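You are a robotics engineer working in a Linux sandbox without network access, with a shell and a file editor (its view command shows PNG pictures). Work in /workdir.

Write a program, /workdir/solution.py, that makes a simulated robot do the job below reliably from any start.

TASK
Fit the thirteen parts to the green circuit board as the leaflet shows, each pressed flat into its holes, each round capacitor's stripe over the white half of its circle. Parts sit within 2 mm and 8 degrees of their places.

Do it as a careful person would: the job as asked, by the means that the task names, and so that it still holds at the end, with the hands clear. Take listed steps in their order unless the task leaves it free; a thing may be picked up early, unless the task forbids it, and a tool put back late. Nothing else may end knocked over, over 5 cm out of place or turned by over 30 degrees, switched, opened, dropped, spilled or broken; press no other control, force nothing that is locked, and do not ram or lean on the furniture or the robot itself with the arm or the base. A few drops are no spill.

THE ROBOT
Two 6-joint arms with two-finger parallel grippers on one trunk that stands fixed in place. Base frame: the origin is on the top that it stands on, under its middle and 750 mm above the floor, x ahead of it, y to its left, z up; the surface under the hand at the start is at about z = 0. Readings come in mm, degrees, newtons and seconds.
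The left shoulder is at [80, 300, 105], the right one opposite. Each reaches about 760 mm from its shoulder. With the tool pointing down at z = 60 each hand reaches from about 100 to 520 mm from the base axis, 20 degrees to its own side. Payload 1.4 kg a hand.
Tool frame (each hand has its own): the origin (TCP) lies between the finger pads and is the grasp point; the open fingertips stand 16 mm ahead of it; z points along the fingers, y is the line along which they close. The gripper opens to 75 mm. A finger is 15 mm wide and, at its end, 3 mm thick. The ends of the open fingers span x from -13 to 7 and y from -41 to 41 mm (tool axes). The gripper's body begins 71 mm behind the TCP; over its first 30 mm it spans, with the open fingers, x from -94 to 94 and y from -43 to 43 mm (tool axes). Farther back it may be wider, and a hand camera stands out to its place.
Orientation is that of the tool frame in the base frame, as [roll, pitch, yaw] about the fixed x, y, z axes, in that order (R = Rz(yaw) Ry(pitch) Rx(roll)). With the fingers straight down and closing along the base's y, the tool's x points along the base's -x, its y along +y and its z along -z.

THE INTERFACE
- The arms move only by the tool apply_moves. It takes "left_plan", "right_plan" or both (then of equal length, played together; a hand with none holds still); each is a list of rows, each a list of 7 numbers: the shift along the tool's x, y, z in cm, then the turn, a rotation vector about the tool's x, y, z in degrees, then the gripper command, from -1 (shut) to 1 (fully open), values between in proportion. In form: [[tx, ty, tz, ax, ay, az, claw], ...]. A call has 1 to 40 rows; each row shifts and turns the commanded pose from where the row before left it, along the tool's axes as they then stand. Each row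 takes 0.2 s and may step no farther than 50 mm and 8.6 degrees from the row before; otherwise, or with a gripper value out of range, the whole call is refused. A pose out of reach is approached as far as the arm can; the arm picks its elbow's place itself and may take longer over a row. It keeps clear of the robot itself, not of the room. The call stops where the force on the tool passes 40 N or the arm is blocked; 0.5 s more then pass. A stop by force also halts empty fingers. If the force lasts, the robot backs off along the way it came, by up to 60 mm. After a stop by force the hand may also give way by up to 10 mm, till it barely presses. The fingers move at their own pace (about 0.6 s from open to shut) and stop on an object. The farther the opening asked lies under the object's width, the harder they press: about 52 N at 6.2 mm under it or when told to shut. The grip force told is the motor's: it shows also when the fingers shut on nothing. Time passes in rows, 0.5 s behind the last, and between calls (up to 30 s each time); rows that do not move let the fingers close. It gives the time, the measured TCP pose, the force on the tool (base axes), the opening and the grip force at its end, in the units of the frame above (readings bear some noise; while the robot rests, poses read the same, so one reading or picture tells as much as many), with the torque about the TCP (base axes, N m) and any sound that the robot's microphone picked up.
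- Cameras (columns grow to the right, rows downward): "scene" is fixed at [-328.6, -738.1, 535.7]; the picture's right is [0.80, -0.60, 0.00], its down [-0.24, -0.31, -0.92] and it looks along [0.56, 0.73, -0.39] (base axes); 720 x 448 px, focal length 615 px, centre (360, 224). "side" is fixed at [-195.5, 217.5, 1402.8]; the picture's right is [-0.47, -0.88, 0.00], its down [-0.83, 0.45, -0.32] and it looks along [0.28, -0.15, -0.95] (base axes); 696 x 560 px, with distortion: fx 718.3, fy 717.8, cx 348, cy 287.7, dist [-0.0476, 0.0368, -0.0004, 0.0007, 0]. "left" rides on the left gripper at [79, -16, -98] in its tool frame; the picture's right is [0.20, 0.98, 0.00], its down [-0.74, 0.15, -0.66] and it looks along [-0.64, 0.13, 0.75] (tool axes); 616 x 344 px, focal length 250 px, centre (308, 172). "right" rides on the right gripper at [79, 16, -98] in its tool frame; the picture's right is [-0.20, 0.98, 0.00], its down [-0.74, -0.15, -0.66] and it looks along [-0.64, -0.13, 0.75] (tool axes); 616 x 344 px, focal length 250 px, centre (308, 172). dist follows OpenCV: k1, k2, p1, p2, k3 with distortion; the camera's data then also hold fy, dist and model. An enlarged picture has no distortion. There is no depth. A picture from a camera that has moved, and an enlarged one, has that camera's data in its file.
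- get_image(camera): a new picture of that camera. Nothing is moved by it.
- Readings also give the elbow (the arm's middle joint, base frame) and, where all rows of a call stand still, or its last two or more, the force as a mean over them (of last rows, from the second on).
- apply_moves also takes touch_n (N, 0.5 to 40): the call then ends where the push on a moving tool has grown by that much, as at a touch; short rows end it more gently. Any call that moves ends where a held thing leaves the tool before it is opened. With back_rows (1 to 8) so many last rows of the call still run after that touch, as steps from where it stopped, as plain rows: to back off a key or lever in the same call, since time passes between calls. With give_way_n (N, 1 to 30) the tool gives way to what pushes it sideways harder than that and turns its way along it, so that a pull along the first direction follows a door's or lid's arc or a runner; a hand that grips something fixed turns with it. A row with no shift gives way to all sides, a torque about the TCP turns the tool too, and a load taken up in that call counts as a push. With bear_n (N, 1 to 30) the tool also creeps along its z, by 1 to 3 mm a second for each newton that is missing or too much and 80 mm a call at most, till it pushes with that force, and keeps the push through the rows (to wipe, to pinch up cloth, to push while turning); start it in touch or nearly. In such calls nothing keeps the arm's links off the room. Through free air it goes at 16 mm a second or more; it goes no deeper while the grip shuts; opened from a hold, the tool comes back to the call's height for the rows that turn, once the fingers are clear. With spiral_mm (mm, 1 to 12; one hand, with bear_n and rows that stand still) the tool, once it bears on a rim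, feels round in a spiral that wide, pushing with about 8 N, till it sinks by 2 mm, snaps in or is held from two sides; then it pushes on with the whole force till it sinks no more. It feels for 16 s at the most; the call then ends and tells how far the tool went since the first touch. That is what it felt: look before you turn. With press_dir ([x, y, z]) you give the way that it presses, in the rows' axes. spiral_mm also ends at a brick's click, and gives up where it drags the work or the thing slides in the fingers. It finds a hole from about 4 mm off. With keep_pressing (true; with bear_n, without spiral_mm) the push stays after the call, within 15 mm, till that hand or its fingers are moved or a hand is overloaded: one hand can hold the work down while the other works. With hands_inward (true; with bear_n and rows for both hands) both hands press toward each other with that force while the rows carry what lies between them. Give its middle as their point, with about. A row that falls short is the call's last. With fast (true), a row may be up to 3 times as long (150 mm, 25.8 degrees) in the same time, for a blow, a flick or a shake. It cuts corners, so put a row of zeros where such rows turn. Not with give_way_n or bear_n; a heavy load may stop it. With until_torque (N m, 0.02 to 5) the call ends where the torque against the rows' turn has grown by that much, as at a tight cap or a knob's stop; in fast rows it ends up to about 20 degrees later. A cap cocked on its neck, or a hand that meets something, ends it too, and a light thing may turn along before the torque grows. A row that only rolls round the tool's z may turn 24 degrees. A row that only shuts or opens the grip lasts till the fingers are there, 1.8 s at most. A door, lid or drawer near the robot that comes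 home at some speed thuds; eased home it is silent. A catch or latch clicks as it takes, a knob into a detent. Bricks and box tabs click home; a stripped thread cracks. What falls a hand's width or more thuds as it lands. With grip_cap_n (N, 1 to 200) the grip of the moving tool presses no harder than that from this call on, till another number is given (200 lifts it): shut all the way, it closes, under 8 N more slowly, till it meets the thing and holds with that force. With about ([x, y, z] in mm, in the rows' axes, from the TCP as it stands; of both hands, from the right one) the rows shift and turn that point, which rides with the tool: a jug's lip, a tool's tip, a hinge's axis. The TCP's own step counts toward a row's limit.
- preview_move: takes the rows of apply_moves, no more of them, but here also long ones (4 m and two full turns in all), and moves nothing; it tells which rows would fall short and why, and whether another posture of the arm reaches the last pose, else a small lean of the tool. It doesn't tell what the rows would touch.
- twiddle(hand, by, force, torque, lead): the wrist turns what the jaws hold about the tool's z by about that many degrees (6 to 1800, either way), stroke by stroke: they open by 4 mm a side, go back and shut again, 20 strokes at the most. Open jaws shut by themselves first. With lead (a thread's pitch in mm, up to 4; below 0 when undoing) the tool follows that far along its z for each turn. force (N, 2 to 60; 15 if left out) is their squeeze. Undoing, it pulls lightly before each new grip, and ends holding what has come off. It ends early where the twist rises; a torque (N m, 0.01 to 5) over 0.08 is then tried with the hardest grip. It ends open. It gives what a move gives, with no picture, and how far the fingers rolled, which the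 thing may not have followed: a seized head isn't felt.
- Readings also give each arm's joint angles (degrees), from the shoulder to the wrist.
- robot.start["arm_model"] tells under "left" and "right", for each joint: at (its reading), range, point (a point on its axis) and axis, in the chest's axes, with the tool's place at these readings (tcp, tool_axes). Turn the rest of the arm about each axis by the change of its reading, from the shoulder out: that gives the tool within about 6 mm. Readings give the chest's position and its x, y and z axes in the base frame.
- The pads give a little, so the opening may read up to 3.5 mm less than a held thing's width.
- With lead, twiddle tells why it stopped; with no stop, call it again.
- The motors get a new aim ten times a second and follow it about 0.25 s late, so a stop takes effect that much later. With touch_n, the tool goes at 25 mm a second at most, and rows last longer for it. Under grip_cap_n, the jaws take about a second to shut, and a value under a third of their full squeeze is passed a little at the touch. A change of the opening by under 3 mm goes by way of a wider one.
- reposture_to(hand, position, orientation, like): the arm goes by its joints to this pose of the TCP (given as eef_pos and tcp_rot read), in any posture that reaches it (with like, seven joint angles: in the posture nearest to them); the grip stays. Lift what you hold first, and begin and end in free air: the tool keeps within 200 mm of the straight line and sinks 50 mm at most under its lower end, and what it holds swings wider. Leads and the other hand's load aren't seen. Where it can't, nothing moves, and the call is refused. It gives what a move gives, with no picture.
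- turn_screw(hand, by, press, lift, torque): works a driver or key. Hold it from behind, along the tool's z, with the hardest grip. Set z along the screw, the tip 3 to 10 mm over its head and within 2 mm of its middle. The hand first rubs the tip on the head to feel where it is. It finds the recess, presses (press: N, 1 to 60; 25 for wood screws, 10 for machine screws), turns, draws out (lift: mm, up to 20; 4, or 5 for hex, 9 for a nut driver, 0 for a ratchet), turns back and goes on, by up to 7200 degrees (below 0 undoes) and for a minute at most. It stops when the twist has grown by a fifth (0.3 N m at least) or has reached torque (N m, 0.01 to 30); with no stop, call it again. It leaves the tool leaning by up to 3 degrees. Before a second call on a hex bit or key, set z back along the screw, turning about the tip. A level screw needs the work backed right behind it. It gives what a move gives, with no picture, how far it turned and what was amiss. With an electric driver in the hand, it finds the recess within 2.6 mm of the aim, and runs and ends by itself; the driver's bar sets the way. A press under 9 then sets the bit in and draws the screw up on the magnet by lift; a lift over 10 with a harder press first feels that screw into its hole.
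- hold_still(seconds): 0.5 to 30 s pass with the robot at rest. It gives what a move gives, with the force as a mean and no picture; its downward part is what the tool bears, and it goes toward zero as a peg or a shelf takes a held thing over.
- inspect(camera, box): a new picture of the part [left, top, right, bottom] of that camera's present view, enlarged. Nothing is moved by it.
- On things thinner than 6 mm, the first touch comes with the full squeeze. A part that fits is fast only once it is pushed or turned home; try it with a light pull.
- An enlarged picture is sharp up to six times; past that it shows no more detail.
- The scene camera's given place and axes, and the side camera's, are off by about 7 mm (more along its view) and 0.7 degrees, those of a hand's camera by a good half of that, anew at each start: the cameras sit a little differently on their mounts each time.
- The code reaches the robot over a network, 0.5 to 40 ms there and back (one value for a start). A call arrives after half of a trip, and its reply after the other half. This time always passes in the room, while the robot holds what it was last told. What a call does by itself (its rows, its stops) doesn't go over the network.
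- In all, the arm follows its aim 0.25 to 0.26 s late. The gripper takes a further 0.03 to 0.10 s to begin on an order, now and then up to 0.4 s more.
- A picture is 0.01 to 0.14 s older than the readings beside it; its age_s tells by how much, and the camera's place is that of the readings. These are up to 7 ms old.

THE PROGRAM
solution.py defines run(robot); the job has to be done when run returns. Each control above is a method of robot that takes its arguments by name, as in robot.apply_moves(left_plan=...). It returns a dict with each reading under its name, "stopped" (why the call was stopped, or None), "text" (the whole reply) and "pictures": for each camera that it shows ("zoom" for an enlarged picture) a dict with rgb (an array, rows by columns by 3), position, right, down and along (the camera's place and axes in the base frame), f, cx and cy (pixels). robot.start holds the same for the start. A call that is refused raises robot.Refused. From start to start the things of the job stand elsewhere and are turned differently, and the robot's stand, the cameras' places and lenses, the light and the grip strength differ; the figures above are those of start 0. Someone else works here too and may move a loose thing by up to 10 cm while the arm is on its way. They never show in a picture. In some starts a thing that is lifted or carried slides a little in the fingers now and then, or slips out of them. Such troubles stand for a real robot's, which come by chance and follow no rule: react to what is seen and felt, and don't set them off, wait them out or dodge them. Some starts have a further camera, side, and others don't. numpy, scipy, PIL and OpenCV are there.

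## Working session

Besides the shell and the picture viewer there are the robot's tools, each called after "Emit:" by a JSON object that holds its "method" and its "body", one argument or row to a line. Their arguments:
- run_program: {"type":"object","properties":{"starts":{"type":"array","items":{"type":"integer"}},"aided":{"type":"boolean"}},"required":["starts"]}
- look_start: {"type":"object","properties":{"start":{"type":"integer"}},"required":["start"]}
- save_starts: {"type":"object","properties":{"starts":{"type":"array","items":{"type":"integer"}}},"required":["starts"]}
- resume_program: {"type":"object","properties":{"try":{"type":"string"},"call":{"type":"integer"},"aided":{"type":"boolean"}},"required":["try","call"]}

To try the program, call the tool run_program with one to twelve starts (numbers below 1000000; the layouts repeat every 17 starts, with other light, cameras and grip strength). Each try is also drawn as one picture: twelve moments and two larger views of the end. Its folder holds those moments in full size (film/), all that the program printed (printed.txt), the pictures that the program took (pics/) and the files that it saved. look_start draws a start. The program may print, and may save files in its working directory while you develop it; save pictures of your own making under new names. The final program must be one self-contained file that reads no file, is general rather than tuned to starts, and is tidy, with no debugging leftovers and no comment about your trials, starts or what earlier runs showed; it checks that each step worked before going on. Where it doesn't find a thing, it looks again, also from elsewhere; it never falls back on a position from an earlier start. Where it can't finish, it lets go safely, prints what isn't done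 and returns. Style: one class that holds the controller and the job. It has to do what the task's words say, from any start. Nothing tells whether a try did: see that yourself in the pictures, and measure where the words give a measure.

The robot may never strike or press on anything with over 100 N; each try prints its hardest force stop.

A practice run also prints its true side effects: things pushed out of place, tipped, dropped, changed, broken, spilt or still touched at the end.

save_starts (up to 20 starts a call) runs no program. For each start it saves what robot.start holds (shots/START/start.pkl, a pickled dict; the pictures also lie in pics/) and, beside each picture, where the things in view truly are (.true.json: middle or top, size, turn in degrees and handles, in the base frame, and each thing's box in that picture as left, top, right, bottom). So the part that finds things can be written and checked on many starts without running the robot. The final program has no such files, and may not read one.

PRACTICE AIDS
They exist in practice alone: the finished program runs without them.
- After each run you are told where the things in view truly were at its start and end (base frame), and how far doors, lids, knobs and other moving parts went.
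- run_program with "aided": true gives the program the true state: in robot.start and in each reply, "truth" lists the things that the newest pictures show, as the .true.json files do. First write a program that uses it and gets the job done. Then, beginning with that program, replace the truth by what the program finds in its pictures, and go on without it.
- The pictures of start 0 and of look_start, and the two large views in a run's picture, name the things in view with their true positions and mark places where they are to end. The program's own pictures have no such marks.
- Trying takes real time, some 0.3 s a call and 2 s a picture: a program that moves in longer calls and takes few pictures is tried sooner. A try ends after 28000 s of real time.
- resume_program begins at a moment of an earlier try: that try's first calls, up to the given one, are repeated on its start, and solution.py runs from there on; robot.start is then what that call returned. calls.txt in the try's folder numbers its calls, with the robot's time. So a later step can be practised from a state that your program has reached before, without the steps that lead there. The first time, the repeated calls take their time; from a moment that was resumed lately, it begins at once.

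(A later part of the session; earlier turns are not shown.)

```bash
cd /workdir && cat src/m_control.py src/o_survey.py
```

```text
# ---------------------------------------------------------------- the controller and the job

REST = np.array([-55.0, -3.0, 96.0, 74.0, 90.0, 0.0])
SHOULDER = np.array([0.0, 1, 0, 0, 0, 0])
PUSHES, PULLS = (5.0, 14.0, 23.0), (32.0, 26.0, 20.0)
DETOUR, HOPELESS = 14.0, 24.0
CRUISE = 52.0


class Trouble(Exception):
    """A step did not go as meant."""


class NoWay(Trouble):
    """An arm found no free way, and is where it was."""


class Stopped(Trouble):
    """A move ended before its goal."""


class Missing(Trouble):
    """A part does not lie as it was thought to."""


class BoardFitter:
    """The controller of both arms, and the job."""

    def __init__(self, robot):
        self.robot = robot
        self.reply = robot.start
        self.rng = np.random.default_rng(0)
        self.aim = {hand: self.reading(hand) for hand in HANDS}
        self.width = {hand: OPEN for hand in HANDS}
        self.arm = {hand: arm_model(hand, USUAL_ERRORS) for hand in HANDS}
        self.white = {hand: np.ones(3) for hand in HANDS}
        self.held = {hand: None for hand in HANDS}
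        self.kinds = {name: build_kind(name) for name in KINDS}
        self.print_model, self.rimmed_model = board_model(), board_model(with_rim=True)
        self.board = None
        self.sightings = []
        self.parts = []
        self.stances = {}
        self.calls = {hand: 0 for hand in HANDS}
        self.goals, self.failures = [], []
        self.fixed, self.fixtures, self.oddments = stand_blocks(), [], []
        self.walls, self.leaflet = wall_blocks(385, 2000, -5), None

    # ------------------------------------------------------------ readings

    def reading(self, hand):
        R = Rotation.from_euler("xyz", self.reply[hand + "_tcp_rot"], degrees=True).as_matrix()
        return pose(R, self.reply[hand + "_eef_pos"])

    def opening(self, hand):
        return float(self.reply[hand + "_gripper_width"])

    def joints(self, hand):
        return inverse(hand, self.reading(hand))[0]

    def aimed_joints(self, hand):
        return inverse(hand, self.aim[hand])[0]

    def joint_errors(self, hand, q, trail=0.0):
        return (error_causes(hand, q, trail) * self.arm[hand].joints).sum(-2)

    def true_joints(self, hand):
        q = self.joints(hand)
        return q + self.joint_errors(hand, q, q - self.aimed_joints(hand))

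    def motor_joints(self, hand, q, trail=0.0):
        """The readings at which the joints truly stand at q."""
        return q - self.joint_errors(hand, q - self.arm[hand].joints[0], trail)

    def tool_at(self, hand, q):
        return self.arm[hand].foot @ forward(hand, q)

    def tool(self, hand):
        """The tool's true pose."""
        return self.tool_at(hand, self.true_joints(hand))

    def solve(self, hand, T):
        """True joint angles for tool poses, and the room that their readings have within the joints' ranges."""
        q, room = inverse(hand, inv(self.arm[hand].foot) @ T)
        motor = q - self.arm[hand].joints[0]
        return q, np.minimum(room + 3, np.minimum(motor - JOINT_LOW, JOINT_HIGH - motor).min(-1))

    # ------------------------------------------------------------ pictures

    def look(self, hand, target=None, span=None):
        """A view from a hand's camera; with a target, enlarged to show so many mm around it from top to bottom."""
        if target is None:
            picture = self.robot.get_image(camera=hand)["pictures"][hand]
        else:
            whole = self.lens(hand, self.tool(hand))
            pixel, depth = project(whole, np.asarray(target, float))
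            size = np.array(whole.rgb.shape[1::-1])
            half = size / 2 * np.clip(span * whole.f / depth / size[1], 1 / 6, 1)
            middle = np.clip(pixel + 0.5, half, size - half)
            picture = self.robot.inspect(camera=hand, box=np.r_[middle - half, middle + half].round(2).tolist())["pictures"]["zoom"]
        axes = rot(rotvec(np.stack([picture[name] for name in ("right", "down", "along")], 1)))
        q = inverse(hand, pose(axes @ camera_mount(hand)[:3, :3].T, self.reply[hand + "_eef_pos"]))[0]
        view = Record(rgb=picture["rgb"], f=picture["f"], centre=np.array([picture["cx"], picture["cy"]]) - 0.5, tones=None,
                      hand=hand, q=q, trail=q - self.aimed_joints(hand), white=self.white[hand], foot=self.arm[hand].foot, doubt=1e-3)
        view.tool = self.tool_at(hand, q + self.joint_errors(hand, q, view.trail))
        view.camera = view.tool @ self.arm[hand].mount
        view.screens = [self.fingers(hand, view.tool), self.fingers(OTHER[hand], self.tool(OTHER[hand]))]
        view.balls = np.r_[self.body(hand)[:LINKS - 2], self.shadow(OTHER[hand], self.true_joints(OTHER[hand]))]
        return view

    def fingers(self, hand, T):
        return T, finger_screen(round(self.opening(hand)))

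    def shadow(self, hand, q):
        """Balls that cover an arm but for its fingers."""
        return arm_balls(hand, self.arm[hand].foot, q, hand_balls(hand))

    def lens(self, hand, T):
        """The frame of a hand camera's whole picture at a tool pose."""
        picture = self.robot.start["pictures"][hand]
        return Record(rgb=picture["rgb"], f=picture["f"], centre=np.array([picture["cx"], picture["cy"]]) - 0.5,
                      camera=T @ self.arm[hand].mount)

    def shown(self, hand, T, points, border=12):
        """Which points a hand's camera shows, clear of its own fingers, from each of many tool poses."""
        view = self.lens(hand, np.eye(4))
        local = carry(inv(T), points)
        pixels, depth = project(view, local)
        shown = in_picture(view, pixels, border) & (depth > 50)
        shown[shown] = ~hidden(finger_screen(round(self.width[hand])), local[shown], view.camera[:3, 3], 3.0)
        return shown

    def viewpoints(self, hand, points, near, far, steep, count=3000, margin=18.0, axes=np.eye(3)):
        """Free postures from which a hand's camera shows most of some points, and the camera's places there.

        It looks from a range of distances, and from a range of angles over the x-y plane of some axes.
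        """
        target = np.mean(points, axis=0)
        rise = np.degrees(np.arcsin(self.rng.uniform(*np.sin(np.radians(steep)), count)))
        around, roll = axis_rot(2, self.rng.uniform(0, 360, (2, count)))
        facing = axes @ around @ axis_rot(1, 90 + rise) @ roll
        askance = rot(self.rng.uniform(-1, 1, (count, 3)) * (20, 25, 0))
        eyes = target - facing[:, :, 2] * self.rng.uniform(near, far, (count, 1))
        T = pose(facing @ askance, eyes) @ inv(self.arm[hand].mount)
        q, room = self.solve(hand, T)
        k = np.flatnonzero(room > 6)
        k = k[self.shown(hand, T[k], points).mean(1) > 0.8]
        k = k[self.height(hand, q[k]) > CRUISE + 5]
        k = k[self.clearance(hand, q[k]) > margin]
        return q[k], eyes[k]

    # ------------------------------------------------------------ room

    def tool_balls(self, hand):
        balls = [finger_balls(self.width[hand]), hand_balls(hand)]
        part = self.held[hand]
        if part:
            balls.append(place_balls(part.grip, part.kind.balls))
        return np.concatenate(balls)

    def body(self, hand, q=None):
        return arm_balls(hand, self.arm[hand].foot, self.true_joints(hand) if q is None else q, self.tool_balls(hand))

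    def blocks(self, without=None):
        return self.fixed + self.fixtures + self.walls + self.oddments + [p.block for p in self.parts if p.block and p is not without]

    @staticmethod
    def room_around(balls, blocks, other):
        """How far an arm's balls stay from blocks, from the arm itself and from other balls."""
        itself = ball_gaps(balls[..., :3, :], balls[..., LINKS:, :]) + 10
        other = other + (np.arange(other.shape[-2]) < LINKS)[:, None] * (0, 0, 0, 20)
        return np.minimum(np.minimum(gaps(balls[..., 3:, :], blocks), itself), ball_gaps(balls, other))

    def guard_room(self, hand, q):
        return guard_gap(self.motor_joints(hand, q))

    def clearance(self, hand, q):
        return np.minimum(self.room_around(self.body(hand, q), self.blocks(), self.body(OTHER[hand])), self.guard_room(hand, q) + 4)

    def height(self, hand, q):
        """How high the lowest point of a hand and its load is."""
        balls = place_balls(self.tool_at(hand, q), self.tool_balls(hand))
        return (balls[..., 2] - balls[..., 3]).min(-1)

    def route(self, hand, start, goal, margin=14.0):
        """Corners of a free path between true joint angles, or None."""
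        tests = [(measure, np.minimum(measure(hand, np.array([start, goal])) - 1.5, least), least)
                 for measure, least in ((self.height, CRUISE), (self.clearance, margin))]

        def free(way):
            path = np.r_[[start], joint_path(hand, [start, *way], 0.4)]
            T = forward(hand, path)
            near = np.stack([distance(T, T[k]) + 2 * angle_between(T, T[k]) for k in (0, -1)], 1)
            return all((measure(hand, path) >= np.minimum((ends + 0.12 * near).min(1), least)).all() for measure, ends, least in tests)

        if free([goal]):
            return [goal]
        ends = forward(hand, np.array([start, goal]))
        for spread in (0.3, 0.6, 1.0, 1.6):
            lifts = self.rng.normal(size=(50, 1, 3)) * 40 + self.rng.normal(size=(50, 2, 3)) * 20 + (-20, 0, 70)
            pairs, room = inverse(hand, pose(None, spread * lifts) @ ends @ shift(0, 0, -30 * spread))
            pairs = pairs[room.min(1) > -60].clip(JOINT_LOW + 6, JOINT_HIGH - 6)
            middles = (start + goal) / 2 + spread * (self.rng.normal(size=(50, 1, 6)) * (12, 15, 15, 25, 20, 25) + (0, -12, 0, -10, 0, 0))
            middles = middles.clip(JOINT_LOW + 6, JOINT_HIGH - 6)
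            ways = [*pairs, *middles, *(np.array([a, m[0], b]) for (a, b), m in zip(pairs, middles))]
            for way in sorted(ways, key=lambda way: np.abs(np.diff([start, *way, goal], axis=0)).max(1).sum()):
                if self.clearance(hand, way).min() > tests[1][1].min() and free([*way, goal]):
                    return [*way, goal]
        return None

    # ------------------------------------------------------------ moves

    def rows(self, hand, aims):
        """The plan that takes a hand's commanded pose through some poses, with its wanted opening or its grip."""
        claw = -1.0 if self.held[hand] else float(np.clip(2 * self.width[hand] / OPEN - 1, -1, 1))
        poses = np.concatenate([[self.aim[hand]], aims])
        steps = untwist(inv(poses[:-1]) @ poses[1:]) / [10, 10, 10, 1, 1, 1]
        return {hand + "_plan": [row + [claw] for row in steps.tolist()]}

    def permitted(self, hand, commands):
        """How many of some closely spaced joint commands the robot's own guard lets pass."""
        picks = np.unique(np.linspace(0, len(commands) - 1, 40).round().astype(int))
        text = self.robot.preview_move(**self.rows(hand, forward(hand, commands[picks])))["text"]
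        short = re.search(r"fall short: rows? (\d+)", text)
        return picks[int(short[1]) - 1] if short else len(commands)

    def follow(self, hand, commands):
        """Lead the joints' commands through these values."""
        aims = forward(hand, joint_path(hand, [self.aimed_joints(hand), *commands]))
        for some in np.split(aims, range(40, len(aims), 40)):
            self.reply = self.robot.apply_moves(**self.rows(hand, some))
            self.aim[hand] = some[-1]
            self.calls[hand] += 1
            self.listen(hand)
            if self.reply["stopped"] or "out of reach" in self.reply["text"]:
                reason = "was stopped" if self.reply["stopped"] else "fell short"
                self.aim[hand] = self.reading(hand)
                self.resume(hand)
                self.check_hold(hand)
                raise Stopped(f"the {hand} arm {reason}")

    def listen(self, hand):
        """Keep track of which parts are fast: one snaps as it goes home, and pops as it comes out."""
        heard, part = str(self.reply.get("heard")), self.held[hand]
        if "snap" in heard and part:
            part.fast = True
        if "pop" in heard:
            fingers = place_balls(self.tool(hand), finger_balls(self.opening(hand)))
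            near = [other for other in self.parts if other.fitted and gaps(fingers, [other.block]) < 12]
            for suspect in [part] if part and part.fast else near:
                suspect.fast = suspect.sure = False

    def resume(self, hand, after=0):
        """Set the commanded pose anew, to where the tool is: it drifts over many calls, and is unknown after a stop."""
        if self.calls[hand] >= after:
            with suppress(self.robot.Refused):
                T = self.reading(hand)
                self.reply = self.robot.reposture_to(hand=hand, position=list(self.reply[hand + "_eef_pos"]),
                                                     orientation=list(self.reply[hand + "_tcp_rot"]),
                                                     like=list(self.reply[hand + "_joint angles"]))
                self.aim[hand], self.calls[hand] = T, 0

    def set_fingers(self, hand, width):
        self.width[hand] = min(width, OPEN)
        self.follow(hand, [self.aimed_joints(hand)] * 2)

    def travel(self, hand, goal, onward=()):
        """Go through free air to true joint angles, provided that the arm may go on from there to some tool poses."""
        self.resume(hand, after=10)
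        self.arm[hand] = arm_model(hand, self.arm[hand].errors)
        start = self.true_joints(hand)
        for margin in (14.0, 26.0, 40.0):
            way = self.route(hand, start, goal, margin)
            if way is None:
                break
            way = np.array([start, *way])
            leads = usual_lead(hand, way[1:], np.diff(way, axis=0))
            path = joint_path(hand, [self.aimed_joints(hand), *(self.motor_joints(hand, way[1:], -leads) + leads)])
            further = [self.motor_joints(hand, self.solve(hand, T)[0]) for T in onward]
            whole = np.r_[path, joint_path(hand, [path[-1], path[-1], *further])]
            passed = self.permitted(hand, whole)
            if passed == len(whole):
                return self.run_along(hand, np.r_[[self.aimed_joints(hand)], path])
            if passed >= len(path) - 1:
                break
        raise NoWay(f"no free way for the {hand} arm")

    def run_along(self, hand, path):
        """Follow a path of joint commands and ease in at its end; if something is in the way, go back."""
        try:
            self.follow(hand, np.r_[path[1:-1], path[-2] + (path[-1] - path[-2]) * np.array([[0.7], [0.93], [1.0]])])
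        except Missing:
            raise
        except Trouble as trouble:
            reached = np.argmin(np.abs(path - self.joints(hand)).max(1))
            self.follow(hand, path[:max(reached, 1)][::-1])
            self.resume(hand)
            raise NoWay(trouble) from None

    def approach(self, hand, hover, T):
        """Travel to a hover from which the tool is to go on to T. Should the step fail, such poses are avoided."""
        self.goals.append((hand, T))
        self.travel(hand, self.solve(hand, hover)[0], [T])

    def tour(self, hand, postures):
        """Go to each of some postures that has a free way, the nearest first, and yield there."""
        todo = list(postures)
        if todo:
            self.rest(OTHER[hand])
        while todo:
            try:
                self.travel(hand, todo.pop(np.argmin(np.abs(todo - self.true_joints(hand)).max(1))))
            except NoWay:
                continue
            yield

    def is_out(self, hand):
        return np.abs(self.true_joints(hand) - REST).max() > 6

    def rest(self, hand):
        if self.is_out(hand):
            self.travel(hand, REST)

    def straight(self, hand, T, stride):
        """Commands that take the tool straight to a true pose, each joint's leading by its friction."""
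        start = self.tool(hand)
        count = int(max(distance(start, T), 2 * angle_between(start, T)) / stride) + 2
        q, room = self.solve(hand, blend(start, T, np.sin(np.pi / 2 * np.linspace(0, 1, count + 1)[1:] ** 1.2)))
        if room.min() < -2:
            raise Trouble(f"the {hand} arm can't reach that far")
        lead = usual_lead(hand, q[-1], (q[-1] - self.true_joints(hand)) / 0.3)
        return self.motor_joints(hand, np.r_[q, q[-1:]], -lead) + lead

    def glide(self, hand, T, stride=10.0, bias=0.0):
        self.follow(hand, self.straight(hand, T, stride) + bias)

    def strain(self, hand, q, lead):
        """Let the joints' commands run ahead of true joint angles, at which the tool is held up, by a lead."""
        goal = self.motor_joints(hand, q, -lead) + lead
        self.follow(hand, np.linspace(self.aimed_joints(hand), goal, 5)[[1, 2, 3, 4, 4]])

    def relax(self, hand):
        self.follow(hand, [self.joints(hand)])

    def lift_for(self, hand, T):
        """The shortest way up from a tool pose, past the fingers' sides, that leaves them well clear of all things."""
        lifts = unit(UP - T[:3, 1] * T[2, 1]) * np.arange(16, 70, 3)[:, None]
        hovers = pose(None, lifts) @ T
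        clear = np.minimum(skin_gaps(hovers, self.width[hand], self.blocks()), 11)
        return lifts[np.argmax(clear + 3 * np.minimum(self.solve(hand, hovers)[1] - 2, 0))]

    def hover_for(self, hand, T, back):
        """A pose, back from T by a vector and a little askew, from which every joint has some way to go to T."""
        hovers = shift(back) @ T @ twist(self.rng.uniform(-1, 1, (200, 6)) * (1.0, 1.0, 1.0, 3.0, 3.0, 3.0))
        q, room = self.solve(hand, hovers)
        way = np.abs(q - self.solve(hand, T)[0]) / (0.7, 1.5, 1.5, 1.5, 1.5, 1.5)
        return hovers[np.argmax(np.minimum(way, 1.2).min(1) + 0.1 * np.minimum(way, 1).sum(1) + np.minimum(room - 3, 0))]

    def joint_miss(self, hand, T):
        return np.clip(self.solve(hand, T)[0] - self.true_joints(hand), -1.2, 1.2)

    def dock(self, hand, hover, T, tolerance):
        """Come by a hover to a pose, anew until the fingertips lie within a tolerance along the tool's axes."""
        bias = 0.0
        for attempt in range(5):
            self.glide(hand, hover)
            self.glide(hand, T, 6.0, bias)
            miss = carry(inv(T) @ self.tool(hand), [[0, 0, TIP]])[0] - (0, 0, TIP)
            if (np.abs(miss) < np.multiply(tolerance, 1 + 0.3 * attempt)).all():
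                return
            if np.linalg.norm(miss) > 7 - attempt:
                break
            bias = np.clip(bias + 0.7 * self.joint_miss(hand, T), -1.5, 1.5)
        self.glide(hand, hover)
        raise Trouble(f"the {hand} fingers did not get to their place")

    # ------------------------------------------------------------ finding the parts

    def scan(self, spots, count):
        """Whole pictures from above that between them show each of some spots from several places."""
        for hand in HANDS:
            self.rest(hand)
        hands, postures, eyes, worth = [], [], [], []
        for hand in (hand for hand in HANDS if not self.held[hand]):
            self.width[hand] = OPEN
            q, places = (np.concatenate(a) for a in zip(*(self.viewpoints(hand, [spot], 230, 380, (60, 90), 300)
                                                          for spot in self.rng.choice(spots, 40))))
            rays = spots - places[:, None]
            steep = ramp(-unit(rays)[..., 2], 0.6, 0.9) * ramp(np.linalg.norm(rays, axis=-1), 600, 350)
            if self.leaflet:
                lines = spots[:, None] - rays[:, :, None] * np.array([[0.05], [0.15], [0.3], [0.5]])
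                steep *= gaps(as_balls(lines), [self.leaflet], 1.0) > 0
            hands += [hand] * len(q)
            postures += list(q)
            eyes += list(places)
            worth += list(steep * self.shown(hand, self.tool_at(hand, q), spots, 6))
        need, fresh, chosen, views = np.ones(len(spots)), np.ones(len(eyes)), [], []
        for _ in range(min(count, len(eyes))):
            k = np.argmax(fresh * (worth @ need))
            need *= 1 - 0.6 * worth[k]
            fresh *= ramp(np.linalg.norm(eyes - eyes[k], axis=1), 10, 130)
            chosen.append(k)
        for hand in HANDS:
            for _ in self.tour(hand, [postures[k] for k in chosen if hands[k] == hand]):
                views.append(self.look(hand))
        return views

    def two_views(self, spot, span, hands=HANDS):
        """Close views of a spot from two sides, by the hand that gets there best."""
        for near, far in ((140, 230), (200, 340), (280, 480)):
            for hand in sorted(hands, key=lambda hand: (abs(spot[1] - SIDE[hand] * BASE_Y) - 120 * self.is_out(hand))):
                if self.held[hand]:
                    continue
                self.rest(OTHER[hand])
                self.width[hand] = OPEN
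                q, eyes = self.viewpoints(hand, corners(16, 16, 10) + spot, near, far, (42, 85), 5000)
                outlooks, views = unit(eyes - spot), []
                cost = -4 * self.unblocked(spot, eyes) - 1.5 * outlooks[:, 2]
                for _ in range(4 if len(q) > 10 else 0):
                    k = np.argmin(cost + np.abs(q - self.true_joints(hand)).max(1) / 80)
                    apart = np.degrees(np.arccos(np.clip(outlooks @ outlooks[k], -1, 1)))
                    try:
                        self.travel(hand, q[k])
                    except NoWay:
                        cost += 3 * ramp(apart, 25, 10)
                        continue
                    views.append(self.look(hand, spot, span))
                    views[-1].doubt = 0.8
                    if len(views) == 2:
                        return views
                    cost += 5 * ramp(apart, 45, 0)
        return []

    def unblocked(self, spot, eyes):
        """The share of the sight lines to a spot's surroundings that no obstacle crosses, for each eye."""
        ends = corners(9, 9, 0.0)[::2] + spot
        lines = ends[:, None] + unit(eyes[:, None] - ends)[:, :, None] * np.array([8, 16, 25, 36, 50, 75, 110.0])[:, None]
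        blocks = [b for b in self.blocks() if gaps(as_balls(spot[None]), [b]) > 1]
        return (gaps(as_balls(lines), blocks, 5.0) > 0).mean(1)

    def screen(self, view, without=None, fixtures=False):
        """A view with the parts, and maybe the fixtures, that may hide things in it."""
        screens = [block_screen(b, 2.5) for b in self.fixtures[:3] if fixtures]
        for part in self.parts:
            pixel, depth = project(view, carry(part.pose, [part.kind.model.middle])[0])
            if part is not without and part.block and in_picture(view, pixel, -1.3 * part.kind.model.radius * view.f / max(depth, 40)):
                screens.append((part.pose, part.kind.model.body))
        return screened(view, screens)

    def examine(self, spot, kinds, doubt=6.0):
        """Look closely at a spot; the best fit of one of some kinds of part there, or None."""
        floor = floor_heights(self.fixtures, spot)
        centre = np.r_[spot[:2], floor + 10]
        half = max(kind.model.radius for kind in kinds) + 2.5 * doubt
        views = [self.screen(view, fixtures=True) for view in self.two_views(centre, 2 * half)]
        if not views:
            return None
        maps = [cue_maps(view, centre, half) for view in views]
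        trials = [(*rough_poses(kind, maps, centre, floor, self.rng, doubt, 4000), kind) for kind in kinds]
        fits = []
        for poses, _, kind in sorted(trials, key=lambda trial: -trial[1][0])[:3]:
            fit = find_pose(kind, views, maps, poses)
            if fit and fit.score > max([15] + [0.5 * other.score for other in fits]):
                fit = improve(kind, fit, views, maps, self.rng)
                fit.kind, fit.quality = kind, fit.support + 0.2 * fit.colour
                fits.append(fit)
        return best_fit(fit for fit in fits if fit.support > 0.44 and fit.quality > 0.52 and fit.score > 55)

    def lacking(self, quality=0.0):
        """The kinds of which not all parts are found, by fits of some quality."""
        found = [part.kind.name for part in self.parts if part.quality > quality]
        return [kind for name, kind in self.kinds.items() if found.count(name) < [step[0] for step in STEPS].count(name)]

    def take_in(self, fit):
        """Note a part that was found. Of too many of one kind, the loose one that fits worst is dropped."""
        part = Record(kind=fit.kind, quality=fit.quality, slot=None, grip=None, fitted=False, fast=False, sure=True)
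        self.lay(part, fit.pose)
        self.oddments = [b for b in self.oddments if not covered(b, fit.pose[:3, 3], 10)]
        wanted = any(kind is fit.kind for kind in self.lacking())
        self.parts.append(part)
        if not wanted:
            self.forget(min((p for p in self.loose() if p.kind is fit.kind), key=lambda p: p.quality))

    def loose(self):
        return [part for part in self.parts if not part.fitted and not self.holder(part)]

    def forget(self, part):
        self.parts = [other for other in self.parts if other is not part]

    def survey(self, around=None):
        """Look for the parts that are lacking, all over the bench or round a place."""
        cells = bench_cells(self.board)
        spots = cells[15:190:13, 40:-35:13].reshape(-1, 3)
        if around is not None:
            spots = spots[np.argsort(np.linalg.norm(spots - around, axis=1))[:50]]
        views, first = self.scan(spots, 16 if around is None else 5), not self.leaflet
        self.leaflet = self.leaflet or find_leaflet(views, self.board, self.rng)
        chart = chart_bench(views, cells, self.fixtures + self.fixed[1:], self.leaflet)
        if first:
            self.walls = [self.leaflet, *back_blocks(chart)]
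        for part in self.loose():
            if chart.odd[footprint(part.kind, part.pose, cells, 0)].mean() < 0.25:
                self.forget(part)
        tries = np.zeros(chart.odd.shape)
        place = self.board[:3, 3] if around is None else around
        unlikely = ramp(np.linalg.norm(cells - place, axis=-1), *((470, 520) if around is None else (110, 200)))
        for _ in range(32 if around is None else 6):
            for part in self.loose():
                chart.small &= ~footprint(part.kind, part.pose, cells, 6)
            depth = blob_depths(chart)
            merit = np.minimum(depth, 8) + 0.15 * depth - 6 * unlikely - 3 * tries
            merit[(depth < 5) | (cells[..., 0] > 515)] = -np.inf
            near = 1 - np.linalg.norm(cells - self.tool(max(HANDS, key=self.is_out))[:3, 3], axis=-1) / 120
            k = np.unravel_index(np.argmax(merit + near * (merit > 8)), merit.shape)
            if merit[k] < (2 if self.lacking() else 7) or not self.lacking(0.68):
                break
            fit = self.examine(cells[k], self.kinds.values())
            if fit:
                self.take_in(fit)
            tries += np.linalg.norm(cells - cells[k], axis=-1) < (9 if fit else 12 + depth[k])
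        if first:
            self.walls = [self.leaflet, *back_blocks(chart)]
            self.oddments = [b for b in blob_blocks(chart) if not any(covered(b, part.pose[:3, 3]) for part in self.parts)]

    def comb_board(self, around, radius):
        """Look for lacking parts on the board and its holder, where the map of the bench tells nothing."""
        spots = carry(self.board, [(u, v, 0) for u in np.linspace(-100, 100, 6) for v in (-40, 0, 40)])
        apart = np.linalg.norm((spots - around)[:, :2], axis=1)
        for spot in spots[np.argsort(apart)[:(apart < radius).sum()]]:
            fit = self.lacking() and self.examine(spot, self.lacking(), 12.0)
            if fit:
                self.take_in(fit)
```

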